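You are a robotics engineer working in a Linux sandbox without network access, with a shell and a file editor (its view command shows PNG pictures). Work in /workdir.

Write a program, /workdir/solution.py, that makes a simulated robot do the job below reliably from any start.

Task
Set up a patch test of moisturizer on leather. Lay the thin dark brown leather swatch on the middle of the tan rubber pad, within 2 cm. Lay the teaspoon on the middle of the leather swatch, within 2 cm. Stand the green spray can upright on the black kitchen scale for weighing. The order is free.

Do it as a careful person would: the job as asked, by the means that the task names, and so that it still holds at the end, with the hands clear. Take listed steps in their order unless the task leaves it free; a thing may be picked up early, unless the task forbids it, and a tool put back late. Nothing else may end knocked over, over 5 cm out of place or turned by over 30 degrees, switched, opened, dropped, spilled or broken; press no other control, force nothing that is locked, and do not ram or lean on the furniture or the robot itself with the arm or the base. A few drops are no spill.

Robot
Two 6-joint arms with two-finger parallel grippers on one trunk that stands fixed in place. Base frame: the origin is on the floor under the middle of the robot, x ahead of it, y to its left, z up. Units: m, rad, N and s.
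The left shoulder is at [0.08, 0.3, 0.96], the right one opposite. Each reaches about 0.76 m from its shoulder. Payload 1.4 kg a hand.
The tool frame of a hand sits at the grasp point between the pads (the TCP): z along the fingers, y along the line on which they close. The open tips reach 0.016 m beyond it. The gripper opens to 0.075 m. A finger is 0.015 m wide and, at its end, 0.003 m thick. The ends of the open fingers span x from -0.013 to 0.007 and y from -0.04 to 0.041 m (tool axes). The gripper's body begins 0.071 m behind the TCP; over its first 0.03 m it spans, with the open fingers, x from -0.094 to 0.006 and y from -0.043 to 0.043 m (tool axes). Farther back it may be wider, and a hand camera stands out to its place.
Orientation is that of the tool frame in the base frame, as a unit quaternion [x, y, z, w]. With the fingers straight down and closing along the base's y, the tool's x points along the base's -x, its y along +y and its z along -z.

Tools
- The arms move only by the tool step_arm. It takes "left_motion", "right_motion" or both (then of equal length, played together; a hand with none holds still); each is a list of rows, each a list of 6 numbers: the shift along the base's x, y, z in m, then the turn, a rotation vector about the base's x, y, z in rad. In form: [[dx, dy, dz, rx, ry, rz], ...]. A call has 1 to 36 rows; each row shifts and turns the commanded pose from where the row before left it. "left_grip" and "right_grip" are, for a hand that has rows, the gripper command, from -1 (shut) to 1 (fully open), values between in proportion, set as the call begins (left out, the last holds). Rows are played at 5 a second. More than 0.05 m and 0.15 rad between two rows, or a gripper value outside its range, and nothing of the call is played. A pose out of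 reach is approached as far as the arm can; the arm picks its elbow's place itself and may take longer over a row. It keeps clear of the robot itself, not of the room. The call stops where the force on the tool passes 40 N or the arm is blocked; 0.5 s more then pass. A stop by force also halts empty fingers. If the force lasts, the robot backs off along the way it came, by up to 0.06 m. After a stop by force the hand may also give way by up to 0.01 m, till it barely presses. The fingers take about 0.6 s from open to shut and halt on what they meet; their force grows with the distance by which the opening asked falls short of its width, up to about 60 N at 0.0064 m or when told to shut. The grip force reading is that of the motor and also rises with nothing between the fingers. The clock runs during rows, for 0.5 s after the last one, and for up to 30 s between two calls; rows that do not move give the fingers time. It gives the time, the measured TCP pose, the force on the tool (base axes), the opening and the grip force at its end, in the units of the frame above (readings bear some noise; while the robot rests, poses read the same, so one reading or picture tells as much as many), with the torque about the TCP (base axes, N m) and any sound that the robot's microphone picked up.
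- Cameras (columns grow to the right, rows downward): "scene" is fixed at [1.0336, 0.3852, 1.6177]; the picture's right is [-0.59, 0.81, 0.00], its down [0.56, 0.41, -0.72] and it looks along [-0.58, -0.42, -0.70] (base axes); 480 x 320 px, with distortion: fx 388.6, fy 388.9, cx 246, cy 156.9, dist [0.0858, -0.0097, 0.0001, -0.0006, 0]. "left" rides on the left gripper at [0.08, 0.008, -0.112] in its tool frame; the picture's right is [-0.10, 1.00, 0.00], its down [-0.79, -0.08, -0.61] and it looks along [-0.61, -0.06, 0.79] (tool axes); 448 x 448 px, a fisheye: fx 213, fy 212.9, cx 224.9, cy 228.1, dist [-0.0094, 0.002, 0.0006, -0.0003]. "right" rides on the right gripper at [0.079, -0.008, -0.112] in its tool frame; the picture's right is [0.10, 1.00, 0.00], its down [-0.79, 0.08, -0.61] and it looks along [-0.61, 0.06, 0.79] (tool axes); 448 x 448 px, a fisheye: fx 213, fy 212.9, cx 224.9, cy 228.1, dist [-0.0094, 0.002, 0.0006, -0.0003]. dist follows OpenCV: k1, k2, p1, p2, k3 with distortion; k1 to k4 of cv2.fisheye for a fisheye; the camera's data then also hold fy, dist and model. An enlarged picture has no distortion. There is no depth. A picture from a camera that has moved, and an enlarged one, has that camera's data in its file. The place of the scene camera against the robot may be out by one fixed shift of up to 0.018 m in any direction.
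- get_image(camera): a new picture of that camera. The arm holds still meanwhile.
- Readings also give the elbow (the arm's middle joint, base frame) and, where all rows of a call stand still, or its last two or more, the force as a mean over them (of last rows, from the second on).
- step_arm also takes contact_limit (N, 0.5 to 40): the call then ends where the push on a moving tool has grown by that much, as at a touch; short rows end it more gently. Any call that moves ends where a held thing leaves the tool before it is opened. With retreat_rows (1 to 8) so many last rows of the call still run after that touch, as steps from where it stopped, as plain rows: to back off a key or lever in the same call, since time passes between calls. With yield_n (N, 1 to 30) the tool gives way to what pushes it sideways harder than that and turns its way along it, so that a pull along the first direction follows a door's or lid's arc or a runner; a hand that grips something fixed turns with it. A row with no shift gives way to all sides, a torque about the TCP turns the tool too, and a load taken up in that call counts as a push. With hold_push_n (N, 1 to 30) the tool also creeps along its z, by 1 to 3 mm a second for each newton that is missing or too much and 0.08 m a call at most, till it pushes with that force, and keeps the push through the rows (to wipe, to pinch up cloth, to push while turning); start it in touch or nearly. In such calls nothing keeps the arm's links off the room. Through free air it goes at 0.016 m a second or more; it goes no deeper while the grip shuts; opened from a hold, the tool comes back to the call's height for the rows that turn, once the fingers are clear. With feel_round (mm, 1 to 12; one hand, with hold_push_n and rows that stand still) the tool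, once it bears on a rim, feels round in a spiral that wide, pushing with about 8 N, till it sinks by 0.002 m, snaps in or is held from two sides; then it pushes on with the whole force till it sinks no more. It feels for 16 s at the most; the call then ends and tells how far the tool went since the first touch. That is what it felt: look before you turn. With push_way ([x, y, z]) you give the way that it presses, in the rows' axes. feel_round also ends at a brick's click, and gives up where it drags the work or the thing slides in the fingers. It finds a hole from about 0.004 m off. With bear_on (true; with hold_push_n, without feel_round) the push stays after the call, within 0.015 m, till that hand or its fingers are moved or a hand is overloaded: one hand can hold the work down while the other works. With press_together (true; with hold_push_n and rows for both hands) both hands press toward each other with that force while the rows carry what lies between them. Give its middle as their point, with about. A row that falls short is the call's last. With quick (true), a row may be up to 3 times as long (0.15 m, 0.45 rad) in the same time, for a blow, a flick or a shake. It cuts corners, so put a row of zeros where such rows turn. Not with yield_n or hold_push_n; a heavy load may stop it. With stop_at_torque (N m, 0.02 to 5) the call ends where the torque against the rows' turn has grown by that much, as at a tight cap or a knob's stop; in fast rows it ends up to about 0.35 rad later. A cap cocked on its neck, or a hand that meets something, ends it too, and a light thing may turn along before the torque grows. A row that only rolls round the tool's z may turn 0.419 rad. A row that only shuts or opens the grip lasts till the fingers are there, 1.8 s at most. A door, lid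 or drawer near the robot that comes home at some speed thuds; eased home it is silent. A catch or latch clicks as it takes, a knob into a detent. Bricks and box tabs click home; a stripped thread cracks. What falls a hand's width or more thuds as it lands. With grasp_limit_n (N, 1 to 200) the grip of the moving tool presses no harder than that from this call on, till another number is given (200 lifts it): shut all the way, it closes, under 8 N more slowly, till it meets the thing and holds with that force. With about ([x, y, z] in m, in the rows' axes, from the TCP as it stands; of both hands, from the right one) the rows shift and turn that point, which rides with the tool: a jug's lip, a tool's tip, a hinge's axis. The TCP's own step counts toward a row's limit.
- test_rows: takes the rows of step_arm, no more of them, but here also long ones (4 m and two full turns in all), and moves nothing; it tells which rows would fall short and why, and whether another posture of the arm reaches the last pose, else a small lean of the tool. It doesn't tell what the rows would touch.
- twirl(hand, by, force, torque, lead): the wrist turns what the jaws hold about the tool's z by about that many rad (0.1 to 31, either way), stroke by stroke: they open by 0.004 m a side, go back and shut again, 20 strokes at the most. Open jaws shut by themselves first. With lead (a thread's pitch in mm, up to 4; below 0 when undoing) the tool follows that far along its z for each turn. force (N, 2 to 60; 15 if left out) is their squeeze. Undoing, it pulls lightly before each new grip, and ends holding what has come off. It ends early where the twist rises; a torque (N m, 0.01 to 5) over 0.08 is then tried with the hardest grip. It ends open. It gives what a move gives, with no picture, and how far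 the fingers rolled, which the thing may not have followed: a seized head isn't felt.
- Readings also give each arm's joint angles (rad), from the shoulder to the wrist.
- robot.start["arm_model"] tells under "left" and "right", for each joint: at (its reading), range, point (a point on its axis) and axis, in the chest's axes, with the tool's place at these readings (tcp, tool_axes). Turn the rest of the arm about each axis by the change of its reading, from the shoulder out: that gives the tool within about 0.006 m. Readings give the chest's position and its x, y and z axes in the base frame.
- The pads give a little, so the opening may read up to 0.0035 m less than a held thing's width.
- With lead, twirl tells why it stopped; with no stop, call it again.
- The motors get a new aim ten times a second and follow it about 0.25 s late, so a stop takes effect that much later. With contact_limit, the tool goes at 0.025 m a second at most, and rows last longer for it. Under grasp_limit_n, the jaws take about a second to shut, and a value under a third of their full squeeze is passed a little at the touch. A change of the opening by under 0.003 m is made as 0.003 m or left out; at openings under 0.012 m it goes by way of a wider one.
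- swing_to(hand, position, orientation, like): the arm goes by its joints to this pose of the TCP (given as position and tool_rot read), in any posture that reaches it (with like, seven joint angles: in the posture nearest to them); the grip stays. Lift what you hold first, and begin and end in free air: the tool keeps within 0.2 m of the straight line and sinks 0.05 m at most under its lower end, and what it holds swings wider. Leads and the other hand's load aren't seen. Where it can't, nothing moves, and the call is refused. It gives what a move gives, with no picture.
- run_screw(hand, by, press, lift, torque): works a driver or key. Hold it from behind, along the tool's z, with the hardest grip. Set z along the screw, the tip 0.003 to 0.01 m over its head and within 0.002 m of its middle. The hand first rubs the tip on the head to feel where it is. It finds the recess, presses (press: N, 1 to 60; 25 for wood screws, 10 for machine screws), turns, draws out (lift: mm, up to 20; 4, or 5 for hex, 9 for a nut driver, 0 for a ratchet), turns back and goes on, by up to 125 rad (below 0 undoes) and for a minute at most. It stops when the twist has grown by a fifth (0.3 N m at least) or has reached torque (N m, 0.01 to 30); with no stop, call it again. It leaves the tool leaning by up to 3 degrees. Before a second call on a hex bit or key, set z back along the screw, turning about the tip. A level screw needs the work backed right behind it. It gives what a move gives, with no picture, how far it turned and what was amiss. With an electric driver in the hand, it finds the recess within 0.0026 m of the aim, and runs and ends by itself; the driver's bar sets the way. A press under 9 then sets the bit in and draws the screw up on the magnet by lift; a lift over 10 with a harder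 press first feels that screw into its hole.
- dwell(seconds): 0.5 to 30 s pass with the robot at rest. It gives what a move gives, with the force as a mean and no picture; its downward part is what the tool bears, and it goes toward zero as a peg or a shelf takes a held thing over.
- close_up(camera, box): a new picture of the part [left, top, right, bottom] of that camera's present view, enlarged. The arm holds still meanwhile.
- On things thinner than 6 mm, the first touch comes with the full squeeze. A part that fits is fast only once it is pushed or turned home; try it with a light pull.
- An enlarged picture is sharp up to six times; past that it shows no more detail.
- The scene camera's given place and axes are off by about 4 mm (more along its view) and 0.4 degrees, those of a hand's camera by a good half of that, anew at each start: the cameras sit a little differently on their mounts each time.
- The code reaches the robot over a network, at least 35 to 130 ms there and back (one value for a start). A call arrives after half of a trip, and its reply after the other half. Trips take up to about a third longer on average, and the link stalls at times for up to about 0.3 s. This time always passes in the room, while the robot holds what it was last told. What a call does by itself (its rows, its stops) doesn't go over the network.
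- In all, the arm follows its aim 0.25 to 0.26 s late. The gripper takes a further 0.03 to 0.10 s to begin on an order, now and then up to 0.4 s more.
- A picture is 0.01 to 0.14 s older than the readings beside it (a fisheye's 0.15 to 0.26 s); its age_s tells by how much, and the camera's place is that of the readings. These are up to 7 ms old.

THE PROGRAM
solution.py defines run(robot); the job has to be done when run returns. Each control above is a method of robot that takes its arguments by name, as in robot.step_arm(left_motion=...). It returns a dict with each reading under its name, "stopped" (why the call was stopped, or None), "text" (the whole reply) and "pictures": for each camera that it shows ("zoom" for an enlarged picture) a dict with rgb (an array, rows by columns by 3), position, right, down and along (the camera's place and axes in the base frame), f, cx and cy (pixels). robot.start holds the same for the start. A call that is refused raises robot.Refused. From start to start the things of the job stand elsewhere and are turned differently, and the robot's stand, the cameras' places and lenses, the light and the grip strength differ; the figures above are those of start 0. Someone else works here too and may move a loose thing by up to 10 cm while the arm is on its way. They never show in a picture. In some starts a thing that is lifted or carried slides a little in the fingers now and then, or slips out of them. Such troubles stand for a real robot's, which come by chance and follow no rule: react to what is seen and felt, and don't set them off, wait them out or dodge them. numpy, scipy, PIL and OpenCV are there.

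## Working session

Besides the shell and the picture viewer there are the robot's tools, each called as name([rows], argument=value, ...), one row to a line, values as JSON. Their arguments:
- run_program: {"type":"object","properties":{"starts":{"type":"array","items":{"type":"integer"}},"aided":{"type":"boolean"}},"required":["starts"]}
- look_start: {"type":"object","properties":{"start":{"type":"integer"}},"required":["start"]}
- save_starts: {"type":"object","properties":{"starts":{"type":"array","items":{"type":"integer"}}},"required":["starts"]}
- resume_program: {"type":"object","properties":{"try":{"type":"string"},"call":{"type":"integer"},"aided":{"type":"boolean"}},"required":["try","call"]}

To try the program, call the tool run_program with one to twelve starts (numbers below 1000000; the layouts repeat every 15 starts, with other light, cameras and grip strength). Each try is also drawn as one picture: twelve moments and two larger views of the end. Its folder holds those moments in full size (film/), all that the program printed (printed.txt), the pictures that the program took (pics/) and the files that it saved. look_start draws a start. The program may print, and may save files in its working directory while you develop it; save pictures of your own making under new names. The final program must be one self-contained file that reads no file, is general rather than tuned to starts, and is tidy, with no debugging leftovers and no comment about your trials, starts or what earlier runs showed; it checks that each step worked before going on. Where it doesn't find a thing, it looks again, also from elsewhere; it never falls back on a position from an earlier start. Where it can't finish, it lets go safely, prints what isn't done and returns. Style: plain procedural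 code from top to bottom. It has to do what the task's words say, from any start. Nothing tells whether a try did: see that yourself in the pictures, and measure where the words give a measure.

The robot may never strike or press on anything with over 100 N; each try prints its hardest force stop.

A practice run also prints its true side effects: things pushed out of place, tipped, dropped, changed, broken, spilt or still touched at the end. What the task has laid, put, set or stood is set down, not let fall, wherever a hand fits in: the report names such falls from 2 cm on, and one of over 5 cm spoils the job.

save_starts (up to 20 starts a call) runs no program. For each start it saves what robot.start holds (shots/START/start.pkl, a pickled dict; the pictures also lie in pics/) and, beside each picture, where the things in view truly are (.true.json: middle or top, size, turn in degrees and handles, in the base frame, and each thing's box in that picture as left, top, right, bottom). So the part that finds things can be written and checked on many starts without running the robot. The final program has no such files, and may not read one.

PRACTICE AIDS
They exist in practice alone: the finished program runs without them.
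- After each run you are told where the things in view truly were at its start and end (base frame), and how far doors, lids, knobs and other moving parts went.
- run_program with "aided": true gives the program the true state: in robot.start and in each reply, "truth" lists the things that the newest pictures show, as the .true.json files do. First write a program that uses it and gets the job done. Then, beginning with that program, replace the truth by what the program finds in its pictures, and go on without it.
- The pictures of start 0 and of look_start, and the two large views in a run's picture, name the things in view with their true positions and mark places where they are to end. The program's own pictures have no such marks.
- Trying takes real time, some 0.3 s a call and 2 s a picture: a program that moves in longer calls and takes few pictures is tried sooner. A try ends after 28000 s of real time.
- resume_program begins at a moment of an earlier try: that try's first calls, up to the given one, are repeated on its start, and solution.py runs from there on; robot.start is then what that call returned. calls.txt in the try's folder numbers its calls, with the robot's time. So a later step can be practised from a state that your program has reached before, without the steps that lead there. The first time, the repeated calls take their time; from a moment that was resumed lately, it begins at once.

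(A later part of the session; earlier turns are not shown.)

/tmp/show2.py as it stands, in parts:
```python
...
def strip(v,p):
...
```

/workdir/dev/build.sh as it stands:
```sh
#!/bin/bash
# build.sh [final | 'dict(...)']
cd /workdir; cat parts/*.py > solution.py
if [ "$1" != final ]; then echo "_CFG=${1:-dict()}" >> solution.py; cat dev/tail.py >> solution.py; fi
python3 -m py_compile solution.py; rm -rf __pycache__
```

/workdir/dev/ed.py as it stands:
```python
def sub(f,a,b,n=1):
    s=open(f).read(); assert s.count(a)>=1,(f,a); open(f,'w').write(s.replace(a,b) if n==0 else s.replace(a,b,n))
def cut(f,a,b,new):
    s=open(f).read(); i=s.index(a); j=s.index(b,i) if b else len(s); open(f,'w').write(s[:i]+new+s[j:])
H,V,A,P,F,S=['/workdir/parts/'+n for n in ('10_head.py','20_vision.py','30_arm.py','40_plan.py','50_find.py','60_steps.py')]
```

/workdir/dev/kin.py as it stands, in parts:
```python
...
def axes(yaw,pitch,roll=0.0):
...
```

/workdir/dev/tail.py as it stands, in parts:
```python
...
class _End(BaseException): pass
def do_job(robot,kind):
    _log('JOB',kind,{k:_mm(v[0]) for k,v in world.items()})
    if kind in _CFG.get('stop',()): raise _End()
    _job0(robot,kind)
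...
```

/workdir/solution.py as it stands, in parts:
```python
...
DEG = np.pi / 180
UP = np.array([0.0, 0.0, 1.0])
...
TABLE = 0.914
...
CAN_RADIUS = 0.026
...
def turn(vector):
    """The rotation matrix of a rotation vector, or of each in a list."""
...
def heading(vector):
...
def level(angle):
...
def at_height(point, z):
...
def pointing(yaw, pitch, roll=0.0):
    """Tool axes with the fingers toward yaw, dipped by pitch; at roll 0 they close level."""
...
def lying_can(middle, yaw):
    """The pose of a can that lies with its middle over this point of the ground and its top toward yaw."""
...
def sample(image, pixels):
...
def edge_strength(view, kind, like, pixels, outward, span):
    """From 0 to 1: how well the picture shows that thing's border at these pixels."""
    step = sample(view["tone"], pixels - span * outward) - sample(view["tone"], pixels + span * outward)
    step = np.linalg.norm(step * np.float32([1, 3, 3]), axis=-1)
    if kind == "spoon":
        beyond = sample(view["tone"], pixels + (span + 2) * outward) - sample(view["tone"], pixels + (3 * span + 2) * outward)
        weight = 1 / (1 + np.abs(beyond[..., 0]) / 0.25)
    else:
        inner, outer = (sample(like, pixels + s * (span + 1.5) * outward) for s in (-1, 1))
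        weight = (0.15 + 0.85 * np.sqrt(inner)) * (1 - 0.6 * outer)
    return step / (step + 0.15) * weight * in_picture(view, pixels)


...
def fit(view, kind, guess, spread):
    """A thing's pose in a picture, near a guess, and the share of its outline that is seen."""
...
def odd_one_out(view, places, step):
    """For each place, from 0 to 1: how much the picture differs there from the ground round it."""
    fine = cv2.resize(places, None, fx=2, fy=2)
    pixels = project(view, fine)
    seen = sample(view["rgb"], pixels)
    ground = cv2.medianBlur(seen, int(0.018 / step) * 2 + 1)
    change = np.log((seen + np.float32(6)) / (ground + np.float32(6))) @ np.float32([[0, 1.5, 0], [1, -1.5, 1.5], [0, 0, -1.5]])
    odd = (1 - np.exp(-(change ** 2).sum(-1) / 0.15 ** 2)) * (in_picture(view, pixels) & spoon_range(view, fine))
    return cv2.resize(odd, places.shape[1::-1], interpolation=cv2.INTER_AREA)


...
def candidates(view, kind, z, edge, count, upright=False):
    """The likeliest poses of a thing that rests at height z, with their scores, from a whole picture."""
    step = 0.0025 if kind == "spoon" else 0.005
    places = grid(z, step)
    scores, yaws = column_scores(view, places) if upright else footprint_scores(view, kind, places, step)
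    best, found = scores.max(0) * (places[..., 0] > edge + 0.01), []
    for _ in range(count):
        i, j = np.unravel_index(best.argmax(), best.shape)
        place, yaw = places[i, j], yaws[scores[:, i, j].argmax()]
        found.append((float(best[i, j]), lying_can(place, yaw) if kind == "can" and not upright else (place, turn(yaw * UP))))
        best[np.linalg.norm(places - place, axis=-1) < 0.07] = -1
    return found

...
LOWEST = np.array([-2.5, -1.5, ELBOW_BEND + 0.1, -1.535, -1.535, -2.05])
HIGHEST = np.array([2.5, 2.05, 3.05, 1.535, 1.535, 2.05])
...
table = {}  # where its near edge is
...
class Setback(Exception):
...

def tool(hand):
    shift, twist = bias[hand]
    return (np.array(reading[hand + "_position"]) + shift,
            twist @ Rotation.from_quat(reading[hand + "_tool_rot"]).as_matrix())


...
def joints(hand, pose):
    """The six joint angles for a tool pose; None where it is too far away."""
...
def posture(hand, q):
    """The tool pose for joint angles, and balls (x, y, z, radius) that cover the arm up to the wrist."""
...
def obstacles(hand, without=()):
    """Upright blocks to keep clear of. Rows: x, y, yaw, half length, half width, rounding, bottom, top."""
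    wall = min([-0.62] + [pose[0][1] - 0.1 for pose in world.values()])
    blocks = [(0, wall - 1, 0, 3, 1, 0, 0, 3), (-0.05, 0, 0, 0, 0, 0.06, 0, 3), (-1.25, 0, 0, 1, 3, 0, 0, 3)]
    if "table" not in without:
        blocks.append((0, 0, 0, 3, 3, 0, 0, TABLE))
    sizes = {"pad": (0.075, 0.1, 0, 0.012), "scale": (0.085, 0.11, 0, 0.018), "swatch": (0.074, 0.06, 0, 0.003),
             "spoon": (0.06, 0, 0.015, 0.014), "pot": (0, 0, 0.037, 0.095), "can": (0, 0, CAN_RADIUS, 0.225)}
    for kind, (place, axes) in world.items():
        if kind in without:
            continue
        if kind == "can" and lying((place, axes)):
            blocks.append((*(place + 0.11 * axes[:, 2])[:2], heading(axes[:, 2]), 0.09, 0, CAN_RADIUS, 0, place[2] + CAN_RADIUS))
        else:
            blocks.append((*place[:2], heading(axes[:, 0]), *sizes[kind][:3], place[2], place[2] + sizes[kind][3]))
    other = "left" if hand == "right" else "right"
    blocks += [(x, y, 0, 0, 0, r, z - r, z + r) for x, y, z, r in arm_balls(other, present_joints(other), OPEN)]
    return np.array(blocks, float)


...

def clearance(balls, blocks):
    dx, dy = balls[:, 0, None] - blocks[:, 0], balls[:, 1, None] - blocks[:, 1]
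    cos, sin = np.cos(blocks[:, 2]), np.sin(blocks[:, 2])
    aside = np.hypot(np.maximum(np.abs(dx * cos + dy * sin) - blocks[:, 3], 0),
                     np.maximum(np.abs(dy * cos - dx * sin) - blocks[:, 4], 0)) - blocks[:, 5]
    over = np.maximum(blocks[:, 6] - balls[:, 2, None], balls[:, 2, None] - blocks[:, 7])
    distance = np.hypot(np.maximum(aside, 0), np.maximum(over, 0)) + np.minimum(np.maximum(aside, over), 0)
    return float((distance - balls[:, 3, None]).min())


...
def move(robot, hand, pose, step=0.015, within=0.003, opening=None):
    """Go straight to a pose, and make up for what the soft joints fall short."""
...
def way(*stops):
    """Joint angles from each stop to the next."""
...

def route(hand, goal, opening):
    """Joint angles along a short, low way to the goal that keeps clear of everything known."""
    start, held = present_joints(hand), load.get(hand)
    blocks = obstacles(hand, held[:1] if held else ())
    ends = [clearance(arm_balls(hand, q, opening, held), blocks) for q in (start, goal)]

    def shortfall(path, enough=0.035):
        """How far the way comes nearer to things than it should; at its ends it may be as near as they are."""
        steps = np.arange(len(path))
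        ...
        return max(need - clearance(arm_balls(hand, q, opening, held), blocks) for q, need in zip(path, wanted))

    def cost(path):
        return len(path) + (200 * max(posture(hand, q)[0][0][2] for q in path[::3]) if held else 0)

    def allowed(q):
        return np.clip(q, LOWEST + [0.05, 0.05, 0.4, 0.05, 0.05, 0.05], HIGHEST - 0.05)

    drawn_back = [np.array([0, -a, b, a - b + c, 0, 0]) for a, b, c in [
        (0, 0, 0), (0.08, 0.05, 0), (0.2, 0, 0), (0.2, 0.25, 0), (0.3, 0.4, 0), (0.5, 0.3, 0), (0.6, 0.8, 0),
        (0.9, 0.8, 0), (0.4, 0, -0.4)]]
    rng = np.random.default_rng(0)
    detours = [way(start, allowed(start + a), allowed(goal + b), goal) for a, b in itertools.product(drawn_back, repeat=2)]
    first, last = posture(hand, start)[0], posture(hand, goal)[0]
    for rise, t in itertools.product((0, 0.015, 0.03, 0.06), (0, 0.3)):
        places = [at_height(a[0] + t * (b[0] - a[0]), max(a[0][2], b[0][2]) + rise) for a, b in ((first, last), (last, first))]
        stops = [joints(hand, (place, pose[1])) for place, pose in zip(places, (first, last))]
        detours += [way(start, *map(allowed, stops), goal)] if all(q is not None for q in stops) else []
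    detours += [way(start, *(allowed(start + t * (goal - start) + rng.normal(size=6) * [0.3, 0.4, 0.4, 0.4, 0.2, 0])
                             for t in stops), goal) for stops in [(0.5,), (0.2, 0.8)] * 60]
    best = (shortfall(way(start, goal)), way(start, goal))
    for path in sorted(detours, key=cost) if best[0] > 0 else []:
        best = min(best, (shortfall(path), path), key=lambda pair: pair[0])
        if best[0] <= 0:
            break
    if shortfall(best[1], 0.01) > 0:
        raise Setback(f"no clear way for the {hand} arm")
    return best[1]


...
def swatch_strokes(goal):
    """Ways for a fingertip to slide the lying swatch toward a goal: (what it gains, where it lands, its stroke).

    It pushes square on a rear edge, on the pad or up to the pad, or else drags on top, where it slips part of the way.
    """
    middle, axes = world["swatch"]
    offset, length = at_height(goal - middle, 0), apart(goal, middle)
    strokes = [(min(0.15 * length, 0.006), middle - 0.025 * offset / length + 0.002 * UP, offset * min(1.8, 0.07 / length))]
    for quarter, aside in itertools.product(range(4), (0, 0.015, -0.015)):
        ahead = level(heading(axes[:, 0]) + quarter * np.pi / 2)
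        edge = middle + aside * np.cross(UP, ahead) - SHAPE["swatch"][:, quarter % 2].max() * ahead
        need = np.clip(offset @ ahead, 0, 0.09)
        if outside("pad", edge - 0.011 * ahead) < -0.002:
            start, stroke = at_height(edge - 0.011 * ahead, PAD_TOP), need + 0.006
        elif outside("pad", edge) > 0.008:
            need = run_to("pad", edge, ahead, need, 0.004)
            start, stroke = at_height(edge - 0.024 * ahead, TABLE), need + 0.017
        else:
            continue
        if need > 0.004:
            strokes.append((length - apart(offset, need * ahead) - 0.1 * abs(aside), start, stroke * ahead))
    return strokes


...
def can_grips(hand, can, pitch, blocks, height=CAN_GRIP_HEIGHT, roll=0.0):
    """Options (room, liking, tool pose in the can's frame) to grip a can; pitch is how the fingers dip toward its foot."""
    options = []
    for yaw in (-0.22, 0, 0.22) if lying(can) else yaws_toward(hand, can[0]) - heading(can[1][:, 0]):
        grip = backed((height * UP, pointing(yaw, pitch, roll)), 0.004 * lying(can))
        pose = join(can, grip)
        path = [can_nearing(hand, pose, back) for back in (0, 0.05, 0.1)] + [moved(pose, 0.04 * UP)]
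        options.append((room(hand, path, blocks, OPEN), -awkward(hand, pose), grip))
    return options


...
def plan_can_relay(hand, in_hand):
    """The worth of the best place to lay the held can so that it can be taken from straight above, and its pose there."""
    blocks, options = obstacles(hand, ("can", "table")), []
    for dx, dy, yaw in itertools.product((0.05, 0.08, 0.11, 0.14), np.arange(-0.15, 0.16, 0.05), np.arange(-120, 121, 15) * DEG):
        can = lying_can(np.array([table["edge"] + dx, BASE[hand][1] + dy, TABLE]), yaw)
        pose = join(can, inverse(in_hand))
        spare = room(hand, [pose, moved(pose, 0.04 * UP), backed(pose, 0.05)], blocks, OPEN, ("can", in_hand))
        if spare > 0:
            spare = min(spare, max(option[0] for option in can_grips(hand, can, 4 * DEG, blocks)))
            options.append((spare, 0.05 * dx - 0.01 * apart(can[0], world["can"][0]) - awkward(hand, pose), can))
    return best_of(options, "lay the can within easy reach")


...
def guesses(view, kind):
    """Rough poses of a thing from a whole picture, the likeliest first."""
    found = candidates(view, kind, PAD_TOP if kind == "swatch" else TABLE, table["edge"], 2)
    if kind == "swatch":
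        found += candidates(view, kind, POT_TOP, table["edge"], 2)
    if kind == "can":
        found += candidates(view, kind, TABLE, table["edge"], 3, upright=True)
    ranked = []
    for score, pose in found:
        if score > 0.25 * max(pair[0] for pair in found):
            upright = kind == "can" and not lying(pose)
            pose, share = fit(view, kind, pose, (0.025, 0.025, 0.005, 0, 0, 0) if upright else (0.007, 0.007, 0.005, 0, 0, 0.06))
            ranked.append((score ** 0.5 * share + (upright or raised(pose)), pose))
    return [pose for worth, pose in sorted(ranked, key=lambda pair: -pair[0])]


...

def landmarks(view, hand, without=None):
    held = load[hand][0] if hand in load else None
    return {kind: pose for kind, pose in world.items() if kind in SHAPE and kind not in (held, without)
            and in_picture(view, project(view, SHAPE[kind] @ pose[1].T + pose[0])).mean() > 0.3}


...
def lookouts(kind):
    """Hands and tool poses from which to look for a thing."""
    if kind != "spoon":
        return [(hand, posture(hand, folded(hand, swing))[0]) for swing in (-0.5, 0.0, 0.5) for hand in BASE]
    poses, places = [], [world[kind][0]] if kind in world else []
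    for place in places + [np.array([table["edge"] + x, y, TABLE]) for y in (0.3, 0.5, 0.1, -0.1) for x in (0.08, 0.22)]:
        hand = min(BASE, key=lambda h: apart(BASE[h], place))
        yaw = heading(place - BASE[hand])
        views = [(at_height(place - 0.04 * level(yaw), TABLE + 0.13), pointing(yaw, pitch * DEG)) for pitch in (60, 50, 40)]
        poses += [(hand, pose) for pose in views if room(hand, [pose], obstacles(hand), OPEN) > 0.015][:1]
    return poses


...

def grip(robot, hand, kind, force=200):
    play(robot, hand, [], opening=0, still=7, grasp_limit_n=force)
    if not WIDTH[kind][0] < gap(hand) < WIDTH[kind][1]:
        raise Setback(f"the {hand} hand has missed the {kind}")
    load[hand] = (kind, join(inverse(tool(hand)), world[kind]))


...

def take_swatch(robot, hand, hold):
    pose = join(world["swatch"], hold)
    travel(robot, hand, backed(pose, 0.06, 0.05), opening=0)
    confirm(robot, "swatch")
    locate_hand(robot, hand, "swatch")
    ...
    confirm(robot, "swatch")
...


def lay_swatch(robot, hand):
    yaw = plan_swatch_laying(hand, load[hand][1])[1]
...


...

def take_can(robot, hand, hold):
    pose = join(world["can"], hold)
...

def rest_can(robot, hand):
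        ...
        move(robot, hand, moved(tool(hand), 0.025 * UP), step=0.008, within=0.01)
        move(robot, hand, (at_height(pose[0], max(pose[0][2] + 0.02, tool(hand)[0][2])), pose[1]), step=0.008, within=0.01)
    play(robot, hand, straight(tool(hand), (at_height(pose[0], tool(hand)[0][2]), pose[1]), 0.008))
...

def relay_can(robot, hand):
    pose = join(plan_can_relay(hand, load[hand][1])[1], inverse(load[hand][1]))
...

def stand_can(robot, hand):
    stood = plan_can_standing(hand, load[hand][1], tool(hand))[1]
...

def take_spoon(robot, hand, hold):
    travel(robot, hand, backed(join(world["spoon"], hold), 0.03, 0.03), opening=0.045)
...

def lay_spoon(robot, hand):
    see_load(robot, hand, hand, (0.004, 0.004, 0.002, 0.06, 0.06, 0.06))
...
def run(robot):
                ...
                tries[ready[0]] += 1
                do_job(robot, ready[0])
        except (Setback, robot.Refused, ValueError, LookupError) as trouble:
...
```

```bash
cd /workdir && python3 - <<'E'
exec(open('dev/ed.py').read())
sub(V,'''        beyond = sample(view["tone"], pixels + (span + 2) * outward) - sample(view["tone"], pixels + (3 * span + 2) * outward)
        weight = 1 / (1 + np.abs(beyond[..., 0]) / 0.25)''','''        near, far = (sample(view["tone"], pixels + (s * span + 2) * outward)[..., 0] for s in (1, 3))
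        weight = 1 / (1 + np.abs(near - far) / 0.25)''')
sub(V,'''    change = np.log((seen + np.float32(6)) / (ground + np.float32(6))) @ np.float32([[0, 1.5, 0], [1, -1.5, 1.5], [0, 0, -1.5]])''',
'''    to_tone = np.float32([[0, 1.5, 0], [1, -1.5, 1.5], [0, 0, -1.5]])
    change = np.log((seen + np.float32(6)) / (ground + np.float32(6))) @ to_tone''')
sub(V,'''        found.append((float(best[i, j]), lying_can(place, yaw) if kind == "can" and not upright else (place, turn(yaw * UP))))''',
'''        pose = lying_can(place, yaw) if kind == "can" and not upright else (place, turn(yaw * UP))
        found.append((float(best[i, j]), pose))''')
sub(A,'''            blocks.append((*(place + 0.11 * axes[:, 2])[:2], heading(axes[:, 2]), 0.09, 0, CAN_RADIUS, 0, place[2] + CAN_RADIUS))''',
'''            middle = place + 0.11 * axes[:, 2]
            blocks.append((*middle[:2], heading(axes[:, 2]), 0.09, 0, CAN_RADIUS, 0, place[2] + CAN_RADIUS))''')
cut(A,'    drawn_back = [np.array','    best = (shortfall(way','')
cut(A,'    def allowed(q):','    best = (shortfall(way','')
sub(A,'for path in sorted(detours, key=cost) if best[0] > 0 else []:','for path in sorted(detours(hand, start, goal), key=cost) if best[0] > 0 else []:')
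sub(A,'def route(hand, goal, opening):','''def detours(hand, start, goal):
    """Indirect ways between two postures: with the arm drawn back, with the tool level, and by scattered stops."""
    drawn_back = [np.array([0, -a, b, a - b + c, 0, 0]) for a, b, c in [
        (0, 0, 0), (0.08, 0.05, 0), (0.2, 0, 0), (0.2, 0.25, 0), (0.3, 0.4, 0), (0.5, 0.3, 0), (0.6, 0.8, 0),
        (0.9, 0.8, 0), (0.4, 0, -0.4)]]
    stops = [[start + a, goal + b] for a, b in itertools.product(drawn_back, repeat=2)]
    ends = [posture(hand, q)[0] for q in (start, goal)]
    for rise, t in itertools.product((0, 0.015, 0.03, 0.06), (0, 0.3)):
        z = max(pose[0][2] for pose in ends) + rise
        stops.append([joints(hand, (at_height(a[0] + t * (b[0] - a[0]), z), a[1])) for a, b in (ends, ends[::-1])])
    rng = np.random.default_rng(0)
    stops += [[start + t * (goal - start) + rng.normal(size=6) * [0.3, 0.4, 0.4, 0.4, 0.2, 0] for t in shares]
              for shares in [(0.5,), (0.2, 0.8)] * 60]
    return [way(start, *np.clip(between, LOWEST + [0.05, 0.05, 0.4, 0.05, 0.05, 0.05], HIGHEST - 0.05), goal)
            for between in stops if all(q is not None for q in between)]


def route(hand, goal, opening):''')
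sub(P,'''    strokes = [(min(0.15 * length, 0.006), middle - 0.025 * offset / length + 0.002 * UP, offset * min(1.8, 0.07 / length))]''',
'''    on_top = middle - 0.025 * offset / length + 0.002 * UP
    strokes = [(min(0.15 * length, 0.006), on_top, offset * min(1.8, 0.07 / length))]''')
sub(P,'''"""Options (room, liking, tool pose in the can's frame) to grip a can; pitch is how the fingers dip toward its foot."""''',
'''"""Options (room, liking, tool pose in the can's frame) to grip a can, the fingers dipped toward its foot by pitch."""''')
sub(P,'''"""Options (room, liking, tool pose in the can's frame) to grip a can, the fingers dipped toward its foot by pitch."""''',
'''"""Options (room, liking, tool pose in the can's frame) to grip a can; the fingers dip footward by pitch."""''')
sub(P,'''    for dx, dy, yaw in itertools.product((0.05, 0.08, 0.11, 0.14), np.arange(-0.15, 0.16, 0.05), np.arange(-120, 121, 15) * DEG):''',
'''    for dx, dy, yaw in itertools.product((0.05, 0.08, 0.11, 0.14), np.arange(-0.15, 0.16, 0.05),
                                         np.arange(-120, 121, 15) * DEG):''')
sub(F,'''            pose, share = fit(view, kind, pose, (0.025, 0.025, 0.005, 0, 0, 0) if upright else (0.007, 0.007, 0.005, 0, 0, 0.06))''',
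'''            spread = (0.025, 0.025, 0.005, 0, 0, 0) if upright else (0.007, 0.007, 0.005, 0, 0, 0.06)
            pose, share = fit(view, kind, pose, spread)''')
sub(F,'''    for place in places + [np.array([table["edge"] + x, y, TABLE]) for y in (0.3, 0.5, 0.1, -0.1) for x in (0.08, 0.22)]:''',
'''    places += [np.array([table["edge"] + x, y, TABLE]) for y in (0.3, 0.5, 0.1, -0.1) for x in (0.08, 0.22)]
    for place in places:''')
sub(F,'''        views = [(at_height(place - 0.04 * level(yaw), TABLE + 0.13), pointing(yaw, pitch * DEG)) for pitch in (60, 50, 40)]''',
'''        over = at_height(place - 0.04 * level(yaw), TABLE + 0.13)
        views = [(over, pointing(yaw, pitch * DEG)) for pitch in (60, 50, 40)]''')
sub(S,'''        move(robot, hand, (at_height(pose[0], max(pose[0][2] + 0.02, tool(hand)[0][2])), pose[1]), step=0.008, within=0.01)''',
'''        height = max(pose[0][2] + 0.02, tool(hand)[0][2])
        move(robot, hand, (at_height(pose[0], height), pose[1]), step=0.008, within=0.01)''')
docs={(S,'def grip(robot, hand, kind, force=200):'):"Shut the fingers, and check by their opening that they hold the thing.",
(S,'def take_swatch(robot, hand, hold):'):"Take the swatch by its faces, where it overhangs the pot.",
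(S,'def lay_swatch(robot, hand):'):"Set the swatch's far edge on the pad, ease the near edge down, and draw the fingers out.",
(S,'def take_can(robot, hand, hold):'):"Take the can round its body, below its button and collar.",
(S,'def relay_can(robot, hand):'):"Lay a toppled can where it can be gripped in a way that lets it be stood.",
(S,'def stand_can(robot, hand):'):"Stand the can on the pan, as near to its middle as the arm reaches safely.",
(S,'def take_spoon(robot, hand, hold):'):"Pinch the arch of the spoon's handle, with the fingertips down on the ground.",
(S,'def lay_spoon(robot, hand):'):"Lower the spoon onto the middle of the swatch until it rests.",
(A,'def tool(hand):'):"The tool's pose as read, corrected by what its camera has seen.",
(A,'def clearance(balls, blocks):'):"The least distance between any ball and any block.",
(F,'def landmarks(view, hand, without=None):'):"The known things at rest that a hand's picture should show.",
}
for (f,d),t in docs.items(): sub(f,d+'\n',d+'\n    """'+t+'"""\n')
sub(S,'def do_job(','def do_step(');sub(S,'do_job(robot, ready','do_step(robot, ready')
s=open('dev/tail.py').read().replace('do_job','do_step'); open('dev/tail.py','w').write(s)
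s=open(P).read(); open(P,'w').write(('\n' if not s.startswith('\n\n') else '')+s)
E
dev/build.sh final; awk 'length>122{print FILENAME": "FNR": "length}' parts/*.py; grep -n -B3 "^# -----" solution.py | cut -c1-90; sed -n '/^def route/,/^def travel/p' solution.py; python3 dev/t33.py | cut -c1-170
```

```text
22-CAN_RADIUS = 0.026
23-
24-
25:# ---------------------------------------------------------------- geometry
--
128-}
129-
130-
131:# ---------------------------------------------------------------- pictures
--
387-        best[np.linalg.norm(places - place, axis=-1) < 0.07] = -1
388-    return found
389-
390:# ---------------------------------------------------------------- the arms
--
635-    raise Setback(f"the {hand} arm does not get where it should")
636-
637-
638:# ---------------------------------------------------------------- choosing grips
--
924-
925-
926-
927:# ---------------------------------------------------------------- finding things
--
1255-    return False
1256-
1257-
1258:# ---------------------------------------------------------------- the steps
--
1497-        slide_swatch(robot, world["pad"][0])
1498-
1499-
1500:# ---------------------------------------------------------------- the job
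def route(hand, goal, opening):
    """Joint angles along a short, low way to the goal that keeps clear of everything known."""
    start, held = present_joints(hand), load.get(hand)
    blocks = obstacles(hand, held[:1] if held else ())
    ends = [clearance(arm_balls(hand, q, opening, held), blocks) for q in (start, goal)]

    def shortfall(path, enough=0.035):
        """How far the way comes nearer to things than it should; at its ends it may be as near as they are."""
        steps = np.arange(len(path))
        wanted = np.minimum(enough, np.minimum(ends[0] + 0.002 * steps, ends[1] + 0.002 * steps[::-1]) - 0.004)
        return max(need - clearance(arm_balls(hand, q, opening, held), blocks) for q, need in zip(path, wanted))

    def cost(path):
        return len(path) + (200 * max(posture(hand, q)[0][0][2] for q in path[::3]) if held else 0)

    best = (shortfall(way(start, goal)), way(start, goal))
    for path in sorted(detours(hand, start, goal), key=cost) if best[0] > 0 else []:
        best = min(best, (shortfall(path), path), key=lambda pair: pair[0])
        if best[0] <= 0:
            break
    if shortfall(best[1], 0.01) > 0:
        raise Setback(f"no clear way for the {hand} arm")
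    return best[1]


def travel(robot, hand, pose, opening=None, within=0.006):
 0 edge 0.46 | swa l n 25 top 150 in   70 len 0.21 1s | can r n 25 top  85 in  218 len 0.28 2s | spo l n 13 top  61 in   67 len 0.19 0s
 1 edge 0.46 | swa l n 25 top 146 in   68 len 0.26 1s | can r n 22 top  58 in  230 len 0.22 1s | spo l n 20 top  54 in   73 len 0.32 0s
 2 edge 0.31 | swa l n 23 top 150 in  150 len 0.21 1s | can r n 25 top  71 in  171 len 0.23 3s | spo l n 17 top  54 in  132 len 0.16 0s
 3 edge 0.46 | swa r n 22 top 150 in   82 len 0.27 1s | can r n 37 top  73 in  109 len 0.28 2s | spo l n 16 top  64 in   80 len 0.28 0s
 4 edge 0.30 | swa l n 25 top 165 in  128 len 0.27 1s | can r n 28 top  79 in  163 len 0.29 3s | spo l n 16 top  64 in  134 len 0.23 0s
 5 edge 0.32 | swa r n 30 top 150 in   71 len 0.25 1s | can r n 19 top  61 in  216 len 0.27 2s | spo l n 20 top  61 in   69 len 0.28 0s
 6 edge 0.31 | swa l n 23 top 165 in  118 len 0.25 1s | can r n 32 top  83 in  165 len 0.31 3s | spo l n 15 top  63 in  133 len 0.22 0s
 7 edge 0.44 | swa l n 28 top 166 in   97 len 0.27 1s | can r n 40 top 189 in  129 len 0.48 2s | spo l n 18 top  53 in  109 len 0.22 0s
 8 edge 0.47 | swa l n 22 top 140 in   90 len 0.25 0s | can r n 35 top  69 in  109 len 0.29 1s | spo l n 15 top  68 in   88 len 0.26 0s
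 9 edge 0.36 | swa l n 21 top 145 in  149 len 0.31 0s | can r n 35 top  70 in  222 len 0.34 2s | spo l n 15 top  64 in   90 len 0.22 0s
10 edge 0.47 | swa l n 25 top 142 in   65 len 0.25 1s | can r n 22 top  58 in  228 len 0.19 1s | spo l n 13 top  57 in   38 len 0.14 0s
11 edge 0.46 | swa l n 24 top 134 in   99 len 0.43 0s | can r n 39 top  58 in  110 len 0.31 2s | spo l n 12 top  51 in   71 len 0.18 0s
12 edge 0.44 | swa l n 19 top 150 in  103 len 0.31 0s | can r n 29 top  61 in  213 len 0.29 1s | spo l n 17 top  64 in  100 len 0.21 0s
13 edge 0.30 | swa l n 21 top 161 in  125 len 0.24 1s | can r n 35 top  64 in  118 len 0.28 4s | spo l n 16 top  62 in  155 len 0.23 0s
14 edge 0.32 | swa l n 23 top 139 in  145 len 0.26 0s | can r n 23 top  68 in  140 len 0.31 2s | spo l n 16 top  53 in  151 len 0.20 0s
```

```bash
cd /workdir && python3 - <<'E'
import glob,re
for i,f in enumerate(sorted(glob.glob('parts/*.py'))):
    s=open(f).read().strip('\n')+'\n'; s=re.sub(r'\n{4,}','\n\n\n',s); open(f,'w').write(('\n\n' if i else '')+s)
E
dev/build.sh final; wc -l solution.py; grep -n "open(\|pickle\|truth\|_log\|import " solution.py; cp solution.py dev/final_v1.py
```

```text
1550 solution.py
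7:import itertools
9:import cv2
10:import numpy as np
11:from scipy.spatial import ConvexHull
12:from scipy.spatial.transform import Rotation
```

run_program(starts=[200,201,202,203,204,205,206,207,208,209,210,211])

```text
start 200: the program ran to its end; ended at 210 s after 214 calls; force stops 0; side effects: none; picture: runs/028_start200/film.png
truly, at the start (base frame, m): dry leather swatch middle [0.46, -0.12, 1.01], turned -90.0 degrees; silicone swatch pad middle [0.384, 0.105, 0.92], turned -99.0 degrees; teaspoon middle [0.438, 0.38, 0.921], turned 0.0 degrees; aloe moisturizer spray middle [0.522, -0.343, 1.009], turned -174.0 degrees; kitchen scale pan top [0.646, -0.082, 0.932], turned 0.0 degrees; aloe spray collar middle [0.522, -0.343, 1.111], turned to 0.0 degrees (shut 0.0, open 35.0); aloe spray button middle [0.522, -0.343, 1.126], slid to -0.0 (shut 0.0, open 0.004); envelope middle [0.695, 0.335, 0.914], its own corners [[0.605, 0.43, 0.914], [0.687, 0.204, 0.917], [0.785, 0.24, 0.917], [0.703, 0.466, 0.914]], 100% lying open; cotton bud pot middle [0.46, -0.12, 0.961], turned -90.0 degrees
truly, at the end (base frame, m): dry leather swatch middle [0.381, 0.117, 0.927], turned -94.0 degrees; silicone swatch pad middle [0.384, 0.105, 0.92], turned -99.0 degrees; teaspoon middle [0.38, 0.117, 0.935], turned -10.0 degrees; aloe moisturizer spray middle [0.649, -0.075, 1.027], turned -134.0 degrees; kitchen scale pan top [0.646, -0.082, 0.932], turned 0.0 degrees; cotton bud pot middle [0.46, -0.12, 0.962], turned -90.0 degrees; envelope middle [0.695, 0.335, 0.914], its own corners [[0.605, 0.43, 0.914], [0.687, 0.204, 0.917], [0.785, 0.24, 0.917], [0.703, 0.466, 0.914]], 100% lying open; aloe spray collar middle [0.649, -0.075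, 1.129], turned to 0.0 degrees (shut 0.0, open 35.0); aloe spray button middle [0.649, -0.075, 1.144], slid to -0.0 (shut 0.0, open 0.004)
truly, parts that move: aloe spray collar turns from 0 (shut) to 35 (open) degrees: 0 at the start, 0 to 0 on the way, 0 at the end; aloe spray button slides from 0 (shut) to 4 (open) mm: -0 at the start, -0 to -0 on the way, -0 at the end; kitchen scale tare button slides from 0 (shut) to 2 (open) mm: -0 at the start, -0 to -0 on the way, -0 at the end

start 201: the program ran to its end; ended at 142 s after 120 calls; force stops 0; side effects: none; picture: runs/028_start201/film.png
truly, at the start (base frame, m): dry leather swatch middle [0.46, -0.12, 1.01], turned -90.0 degrees; silicone swatch pad middle [0.438, 0.092, 0.92], turned 22.0 degrees; teaspoon middle [0.449, 0.321, 0.921], turned 0.0 degrees; aloe moisturizer spray middle [0.462, -0.291, 1.009], turned 63.0 degrees; kitchen scale pan top [0.714, -0.082, 0.932], turned 0.0 degrees; aloe spray collar middle [0.462, -0.291, 1.111], turned to 0.0 degrees (shut 0.0, open 35.0); aloe spray button middle [0.462, -0.291, 1.126], slid to -0.0 (shut 0.0, open 0.004); cotton bud pot middle [0.46, -0.12, 0.961], turned -90.0 degrees
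truly, at the end (base frame, m): dry leather swatch middle [0.437, 0.09, 0.927], turned -92.0 degrees; silicone swatch pad middle [0.438, 0.092, 0.92], turned 22.0 degrees; teaspoon middle [0.438, 0.09, 0.935], turned -28.0 degrees; aloe moisturizer spray middle [0.711, -0.088, 1.027], turned 79.0 degrees; kitchen scale pan top [0.714, -0.082, 0.932], turned 0.0 degrees; cotton bud pot middle [0.46, -0.12, 0.962], turned -90.0 degrees; envelope middle [0.695, 0.335, 0.914], its own corners [[0.605, 0.43, 0.914], [0.687, 0.204, 0.917], [0.785, 0.24, 0.917], [0.703, 0.466, 0.914]], 100% lying open
truly, parts that move: aloe spray collar turns from 0 (shut) to 35 (open) degrees: 0 at the start, 0 to 0 on the way, 0 at the end; aloe spray button slides from 0 (shut) to 4 (open) mm: -0 at the start, -0 to -0 on the way, -0 at the end; kitchen scale tare button slides from 0 (shut) to 2 (open) mm: -0 at the start, -0 to -0 on the way, -0 at the end

start 202: the program ran to its end; ended at 202 s after 185 calls; force stops 0; side effects: none; picture: runs/028_start202/film.png
truly, at the start (base frame, m): dry leather swatch middle [0.61, -0.27, 1.01], turned -90.0 degrees; silicone swatch pad middle [0.549, -0.07, 0.92], turned 80.0 degrees; teaspoon middle [0.561, 0.15, 0.921], turned 0.0 degrees; aloe moisturizer spray middle [0.612, -0.43, 1.009], turned 142.0 degrees; kitchen scale pan top [0.83, -0.186, 0.932], turned 0.0 degrees; cotton bud pot middle [0.61, -0.27, 0.961], turned -90.0 degrees; aloe spray collar middle [0.612, -0.43, 1.111], turned to 0.0 degrees (shut 0.0, open 35.0); aloe spray button middle [0.612, -0.43, 1.126], slid to -0.0 (shut 0.0, open 0.004); kitchen scale middle [0.83, -0.204, 0.923], turned 0.0 degrees
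truly, at the end (base frame, m): dry leather swatch middle [0.551, -0.068, 0.927], turned -90.0 degrees; silicone swatch pad middle [0.549, -0.07, 0.92], turned 80.0 degrees; teaspoon middle [0.55, -0.067, 0.935], turned 4.0 degrees; aloe moisturizer spray middle [0.803, -0.201, 1.027], turned 148.0 degrees; kitchen scale pan top [0.83, -0.186, 0.932], turned 0.0 degrees; cotton bud pot middle [0.61, -0.27, 0.962], turned -90.0 degrees
truly, parts that move: aloe spray collar turns from 0 (shut) to 35 (open) degrees: 0 at the start, 0 to 0 on the way, 0 at the end; aloe spray button slides from 0 (shut) to 4 (open) mm: -0 at the start, -0 to -0 on the way, -0 at the end; kitchen scale tare button slides from 0 (shut) to 2 (open) mm: -0 at the start, -0 to -0 on the way, -0 at the end

start 203: the program ran to its end; ended at 241 s after 214 calls; force stops 0; side effects: none; picture: runs/028_start203/film.png
truly, at the start (base frame, m): dry leather swatch middle [0.61, -0.17, 1.01], turned -90.0 degrees; silicone swatch pad middle [0.558, 0.035, 0.92], turned 111.0 degrees; teaspoon middle [0.609, 0.298, 0.921], turned 0.0 degrees; aloe moisturizer spray middle [0.57, -0.382, 1.009], turned 98.0 degrees; kitchen scale pan top [0.83, -0.163, 0.932], turned 0.0 degrees; cotton bud pot middle [0.61, -0.17, 0.961], turned -90.0 degrees; aloe spray collar middle [0.57, -0.382, 1.111], turned to 0.0 degrees (shut 0.0, open 35.0); aloe spray button middle [0.57, -0.382, 1.126], slid to -0.0 (shut 0.0, open 0.004); envelope middle [0.845, 0.285, 0.914], its own corners [[0.755, 0.38, 0.914], [0.837, 0.154, 0.917], [0.935, 0.19, 0.917], [0.853, 0.416, 0.914]], 100% lying open
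truly, at the end (base frame, m): dry leather swatch middle [0.562, 0.033, 0.927], turned -63.0 degrees; silicone swatch pad middle [0.558, 0.035, 0.92], turned 111.0 degrees; teaspoon middle [0.567, 0.028, 0.935], turned -3.0 degrees; aloe moisturizer spray middle [0.798, -0.168, 1.027], turned 133.0 degrees; kitchen scale pan top [0.83, -0.163, 0.932], turned 0.0 degrees; cotton bud pot middle [0.61, -0.17, 0.962], turned -90.0 degrees
truly, parts that move: aloe spray collar turns from 0 (shut) to 35 (open) degrees: 0 at the start, 0 to 0 on the way, 0 at the end; aloe spray button slides from 0 (shut) to 4 (open) mm: -0 at the start, -0 to -0 on the way, -0 at the end; kitchen scale tare button slides from 0 (shut) to 2 (open) mm: -0 at the start, -0 to -0 on the way, -0 at the end
the left arm was stopped: stopped in row 7 (left hand): the held thing left the tool; the commanded pose is now the measured one
the spoon has slipped out of the left hand

start 204: the program ran to its end; ended at 147 s after 122 calls; force stops 0; side effects: none; picture: runs/028_start204/film.png
truly, at the start (base frame, m): dry leather swatch middle [0.51, -0.07, 1.01], turned -90.0 degrees; silicone swatch pad middle [0.512, 0.235, 0.92], turned -67.0 degrees; teaspoon middle [0.44, 0.449, 0.921], turned 0.0 degrees; aloe moisturizer spray middle [0.569, -0.302, 1.009], turned -76.0 degrees; kitchen scale pan top [0.73, 0.011, 0.932], turned 0.0 degrees; aloe spray collar middle [0.569, -0.302, 1.111], turned to 0.0 degrees (shut 0.0, open 35.0); aloe spray button middle [0.569, -0.302, 1.126], slid to -0.0 (shut 0.0, open 0.004); cotton bud pot middle [0.51, -0.07, 0.961], turned -90.0 degrees
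truly, at the end (base frame, m): dry leather swatch middle [0.513, 0.236, 0.927], turned -69.0 degrees; silicone swatch pad middle [0.512, 0.235, 0.92], turned -67.0 degrees; teaspoon middle [0.514, 0.241, 0.935], turned -8.0 degrees; aloe moisturizer spray middle [0.724, -0.013, 1.027], turned -37.0 degrees; kitchen scale pan top [0.73, 0.011, 0.932], turned 0.0 degrees; cotton bud pot middle [0.51, -0.07, 0.962], turned -90.0 degrees
truly, parts that move: aloe spray collar turns from 0 (shut) to 35 (open) degrees: 0 at the start, 0 to 0 on the way, 0 at the end; aloe spray button slides from 0 (shut) to 4 (open) mm: -0 at the start, -0 to -0 on the way, -0 at the end; kitchen scale tare button slides from 0 (shut) to 2 (open) mm: -0 at the start, -0 to -0 on the way, -0 at the end

start 205: the program ran to its end; ended at 249 s after 209 calls; force stops 0; side effects: none; picture: runs/028_start205/film.png
truly, at the start (base frame, m): dry leather swatch middle [0.61, -0.07, 1.01], turned -90.0 degrees; silicone swatch pad middle [0.528, 0.122, 0.92], turned 93.0 degrees; teaspoon middle [0.522, 0.234, 0.921], turned 0.0 degrees; aloe moisturizer spray middle [0.688, -0.257, 1.009], turned 15.0 degrees; kitchen scale pan top [0.764, -0.032, 0.932], turned 0.0 degrees; cotton bud pot middle [0.61, -0.07, 0.961], turned -90.0 degrees; aloe spray collar middle [0.688, -0.257, 1.111], turned to 0.0 degrees (shut 0.0, open 35.0); aloe spray button middle [0.688, -0.257, 1.126], slid to -0.0 (shut 0.0, open 0.004); kitchen scale middle [0.764, -0.05, 0.923], turned 0.0 degrees
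truly, at the end (base frame, m): dry leather swatch middle [0.527, 0.126, 0.927], turned -81.0 degrees; silicone swatch pad middle [0.528, 0.122, 0.92], turned 93.0 degrees; teaspoon middle [0.528, 0.125, 0.935], turned 9.0 degrees; aloe moisturizer spray middle [0.728, -0.052, 1.027], turned 51.0 degrees; kitchen scale pan top [0.764, -0.032, 0.932], turned 0.0 degrees; cotton bud pot middle [0.61, -0.07, 0.962], turned -90.0 degrees
truly, parts that move: aloe spray collar turns from 0 (shut) to 35 (open) degrees: 0 at the start, 0 to 0 on the way, 0 at the end; aloe spray button slides from 0 (shut) to 4 (open) mm: -0 at the start, -0 to -0 on the way, -0 at the end; kitchen scale tare button slides from 0 (shut) to 2 (open) mm: -0 at the start, -0 to -0 on the way, -0 at the end
the spoon has slipped out of the left hand
the spoon has slipped out of the left hand
the spoon has slipped out of the left hand

start 206: the program ran to its end; ended at 164 s after 155 calls; force stops 0; side effects: none; picture: runs/028_start206/film.png
truly, at the start (base frame, m): dry leather swatch middle [0.61, -0.17, 1.01], turned -90.0 degrees; silicone swatch pad middle [0.552, 0.13, 0.92], turned 92.0 degrees; teaspoon middle [0.526, 0.309, 0.921], turned 0.0 degrees; aloe moisturizer spray middle [0.559, -0.279, 1.009], turned 1.0 degrees; kitchen scale pan top [0.796, -0.132, 0.932], turned 0.0 degrees; cotton bud pot middle [0.61, -0.17, 0.961], turned -90.0 degrees; aloe spray collar middle [0.559, -0.279, 1.111], turned to 0.0 degrees (shut 0.0, open 35.0); aloe spray button middle [0.559, -0.279, 1.126], slid to -0.0 (shut 0.0, open 0.004)
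truly, at the end (base frame, m): dry leather swatch middle [0.554, 0.131, 0.927], turned -74.0 degrees; silicone swatch pad middle [0.552, 0.13, 0.92], turned 92.0 degrees; teaspoon middle [0.553, 0.129, 0.935], turned -15.0 degrees; aloe moisturizer spray middle [0.777, -0.159, 1.027], turned 26.0 degrees; kitchen scale pan top [0.796, -0.132, 0.932], turned 0.0 degrees; cotton bud pot middle [0.61, -0.17, 0.962], turned -90.0 degrees
truly, parts that move: aloe spray collar turns from 0 (shut) to 35 (open) degrees: 0 at the start, 0 to 0 on the way, 0 at the end; aloe spray button slides from 0 (shut) to 4 (open) mm: -0 at the start, -0 to -0 on the way, -0 at the end; kitchen scale tare button slides from 0 (shut) to 2 (open) mm: -0 at the start, -0 to -0 on the way, -0 at the end
the left hand does not see the spoon where it should be

start 207: the program ran to its end; ended at 144 s after 128 calls; force stops 0; side effects: none; picture: runs/028_start207/film.png
truly, at the start (base frame, m): dry leather swatch middle [0.61, -0.07, 1.01], turned -90.0 degrees; silicone swatch pad middle [0.54, 0.207, 0.92], turned 152.0 degrees; teaspoon middle [0.588, 0.42, 0.921], turned 0.0 degrees; aloe moisturizer spray middle [0.646, -0.329, 1.009], turned 152.0 degrees; kitchen scale pan top [0.761, -0.032, 0.932], turned 0.0 degrees; cotton bud pot middle [0.61, -0.07, 0.961], turned -90.0 degrees; aloe spray collar middle [0.646, -0.329, 1.111], turned to 0.0 degrees (shut 0.0, open 35.0); aloe spray button middle [0.646, -0.329, 1.126], slid to -0.0 (shut 0.0, open 0.004); kitchen scale middle [0.761, -0.05, 0.923], turned 0.0 degrees
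truly, at the end (base frame, m): dry leather swatch middle [0.54, 0.209, 0.927], turned -57.0 degrees; silicone swatch pad middle [0.54, 0.207, 0.92], turned 152.0 degrees; teaspoon middle [0.545, 0.208, 0.935], turned 1.0 degrees; aloe moisturizer spray middle [0.744, -0.075, 1.027], turned -171.0 degrees; kitchen scale pan top [0.761, -0.032, 0.932], turned 0.0 degrees; cotton bud pot middle [0.61, -0.07, 0.962], turned -90.0 degrees
truly, parts that move: aloe spray collar turns from 0 (shut) to 35 (open) degrees: 0 at the start, 0 to 0 on the way, 0 at the end; aloe spray button slides from 0 (shut) to 4 (open) mm: -0 at the start, -0 to -0 on the way, -0 at the end; kitchen scale tare button slides from 0 (shut) to 2 (open) mm: -0 at the start, -0 to -0 on the way, -0 at the end

start 208: the program ran to its end; ended at 145 s after 133 calls; force stops 0; side effects: none; picture: runs/028_start208/film.png
truly, at the start (base frame, m): dry leather swatch middle [0.46, -0.07, 1.01], turned -90.0 degrees; silicone swatch pad middle [0.455, 0.137, 0.92], turned 102.0 degrees; teaspoon middle [0.459, 0.371, 0.921], turned 0.0 degrees; aloe moisturizer spray middle [0.41, -0.192, 1.009], turned -149.0 degrees; kitchen scale pan top [0.68, -0.065, 0.932], turned 0.0 degrees; aloe spray collar middle [0.41, -0.192, 1.111], turned to 0.0 degrees (shut 0.0, open 35.0); aloe spray button middle [0.41, -0.192, 1.126], slid to -0.0 (shut 0.0, open 0.004); cotton bud pot middle [0.46, -0.07, 0.961], turned -90.0 degrees; envelope middle [0.695, 0.385, 0.914], its own corners [[0.605, 0.48, 0.914], [0.687, 0.254, 0.917], [0.785, 0.29, 0.917], [0.703, 0.516, 0.914]], 100% lying open
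truly, at the end (base frame, m): dry leather swatch middle [0.452, 0.133, 0.927], turned -63.0 degrees; silicone swatch pad middle [0.455, 0.137, 0.92], turned 101.0 degrees; teaspoon middle [0.452, 0.133, 0.935], turned -1.0 degrees; aloe moisturizer spray middle [0.68, -0.062, 1.027], turned -138.0 degrees; kitchen scale pan top [0.68, -0.065, 0.932], turned 0.0 degrees; cotton bud pot middle [0.46, -0.07, 0.962], turned -90.0 degrees; envelope middle [0.695, 0.385, 0.914], its own corners [[0.605, 0.48, 0.914], [0.687, 0.254, 0.917], [0.785, 0.29, 0.917], [0.703, 0.516, 0.914]], 100% lying open
truly, parts that move: aloe spray collar turns from 0 (shut) to 35 (open) degrees: 0 at the start, 0 to 0 on the way, 0 at the end; aloe spray button slides from 0 (shut) to 4 (open) mm: -0 at the start, -0 to -0 on the way, -0 at the end; kitchen scale tare button slides from 0 (shut) to 2 (open) mm: -0 at the start, -0 to -0 on the way, -0 at the end

start 209: the program ran to its end; ended at 203 s after 176 calls; force stops 0; side effects: none; picture: runs/028_start209/film.png
truly, at the start (base frame, m): dry leather swatch middle [0.46, -0.22, 1.01], turned -90.0 degrees; silicone swatch pad middle [0.466, -0.006, 0.92], turned 126.0 degrees; teaspoon middle [0.483, 0.19, 0.921], turned 0.0 degrees; aloe moisturizer spray middle [0.444, -0.46, 1.009], turned 70.0 degrees; kitchen scale pan top [0.68, -0.231, 0.932], turned 0.0 degrees; aloe spray collar middle [0.444, -0.46, 1.111], turned to 0.0 degrees (shut 0.0, open 35.0); aloe spray button middle [0.444, -0.46, 1.126], slid to -0.0 (shut 0.0, open 0.004); cotton bud pot middle [0.46, -0.22, 0.961], turned -90.0 degrees; envelope middle [0.695, 0.235, 0.914], its own corners [[0.605, 0.33, 0.914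], [0.687, 0.104, 0.917], [0.785, 0.14, 0.917], [0.703, 0.366, 0.914]], 100% lying open
truly, at the end (base frame, m): dry leather swatch middle [0.467, -0.007, 0.927], turned -69.0 degrees; silicone swatch pad middle [0.466, -0.006, 0.92], turned 126.0 degrees; teaspoon middle [0.464, -0.012, 0.935], turned -8.0 degrees; aloe moisturizer spray middle [0.686, -0.235, 1.027], turned 107.0 degrees; kitchen scale pan top [0.68, -0.231, 0.932], turned 0.0 degrees; cotton bud pot middle [0.46, -0.22, 0.962], turned -90.0 degrees; aloe spray collar middle [0.686, -0.235, 1.129], turned to 0.0 degrees (shut 0.0, open 35.0); aloe spray button middle [0.686, -0.235, 1.144], slid to -0.0 (shut 0.0, open 0.004); kitchen scale middle [0.68, -0.249, 0.923], turned 0.0 degrees; envelope middle [0.695, 0.235, 0.914], its own corners [[0.605, 0.33, 0.914], [0.687, 0.104, 0.917], [0.785, 0.14, 0.917], [0.703, 0.366, 0.914]], 100% lying open
truly, parts that move: aloe spray collar turns from 0 (shut) to 35 (open) degrees: 0 at the start, 0 to 0 on the way, 0 at the end; aloe spray button slides from 0 (shut) to 4 (open) mm: -0 at the start, -0 to -0 on the way, -0 at the end; kitchen scale tare button slides from 0 (shut) to 2 (open) mm: -0 at the start, -0 to -0 on the way, -0 at the end
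the can has slid down in the fingers
the can has slid down in the fingers

start 210: the program ran to its end; ended at 161 s after 141 calls; force stops 0; side effects: none; picture: runs/028_start210/film.png
truly, at the start (base frame, m): dry leather swatch middle [0.61, -0.07, 1.01], turned -90.0 degrees; silicone swatch pad middle [0.522, 0.104, 0.92], turned 172.0 degrees; teaspoon middle [0.616, 0.264, 0.921], turned 0.0 degrees; aloe moisturizer spray middle [0.666, -0.235, 1.009], turned 87.0 degrees; kitchen scale pan top [0.744, -0.032, 0.932], turned 0.0 degrees; cotton bud pot middle [0.61, -0.07, 0.961], turned -90.0 degrees; aloe spray collar middle [0.666, -0.235, 1.111], turned to 0.0 degrees (shut 0.0, open 35.0); aloe spray button middle [0.666, -0.235, 1.126], slid to -0.0 (shut 0.0, open 0.004); kitchen scale middle [0.744, -0.05, 0.923], turned 0.0 degrees; kitchen scale tare button middle [0.799, -0.136, 0.933], slid to -0.0 (shut 0.0, open 0.002)
truly, at the end (base frame, m): dry leather swatch middle [0.522, 0.104, 0.927], turned -79.0 degrees; silicone swatch pad middle [0.522, 0.104, 0.92], turned 172.0 degrees; teaspoon middle [0.528, 0.108, 0.935], turned -12.0 degrees; aloe moisturizer spray middle [0.745, -0.046, 1.028], turned 131.0 degrees; kitchen scale pan top [0.744, -0.032, 0.932], turned 0.0 degrees; cotton bud pot middle [0.61, -0.07, 0.962], turned -90.0 degrees
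truly, parts that move: aloe spray collar turns from 0 (shut) to 35 (open) degrees: 0 at the start, 0 to 0 on the way, 0 at the end; aloe spray button slides from 0 (shut) to 4 (open) mm: -0 at the start, -0 to -0 on the way, -0 at the end; kitchen scale tare button slides from 0 (shut) to 2 (open) mm: -0 at the start, -0 to -0 on the way, -0 at the end
the left hand does not see the spoon where it should be

start 211: the program ran to its end; ended at 178 s after 154 calls; force stops 0; side effects: none; picture: runs/028_start211/film.png
truly, at the start (base frame, m): dry leather swatch middle [0.61, -0.17, 1.01], turned -90.0 degrees; silicone swatch pad middle [0.549, 0.004, 0.92], turned -38.0 degrees; teaspoon middle [0.533, 0.32, 0.921], turned 0.0 degrees; aloe moisturizer spray middle [0.683, -0.366, 1.009], turned 10.0 degrees; kitchen scale pan top [0.782, -0.132, 0.932], turned 0.0 degrees; cotton bud pot middle [0.61, -0.17, 0.961], turned -90.0 degrees; aloe spray collar middle [0.683, -0.366, 1.111], turned to 0.0 degrees (shut 0.0, open 35.0); aloe spray button middle [0.683, -0.366, 1.126], slid to -0.0 (shut 0.0, open 0.004); kitchen scale middle [0.782, -0.15, 0.923], turned 0.0 degrees; kitchen scale tare button middle [0.837, -0.236, 0.933], slid to -0.0 (shut 0.0, open 0.002)
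truly, at the end (base frame, m): dry leather swatch middle [0.548, 0.001, 0.927], turned -65.0 degrees; silicone swatch pad middle [0.549, 0.004, 0.92], turned -38.0 degrees; teaspoon middle [0.549, 0.0, 0.935], turned -3.0 degrees; aloe moisturizer spray middle [0.763, -0.149, 1.027], turned 58.0 degrees; kitchen scale pan top [0.782, -0.132, 0.932], turned 0.0 degrees; cotton bud pot middle [0.61, -0.17, 0.962], turned -90.0 degrees
truly, parts that move: aloe spray collar turns from 0 (shut) to 35 (open) degrees: 0 at the start, 0 to 0 on the way, 0 at the end; aloe spray button slides from 0 (shut) to 4 (open) mm: -0 at the start, -0 to -0 on the way, -0 at the end; kitchen scale tare button slides from 0 (shut) to 2 (open) mm: -0 at the start, -0 to -0 on the way, -0 at the end
the spoon has slipped out of the left hand
```

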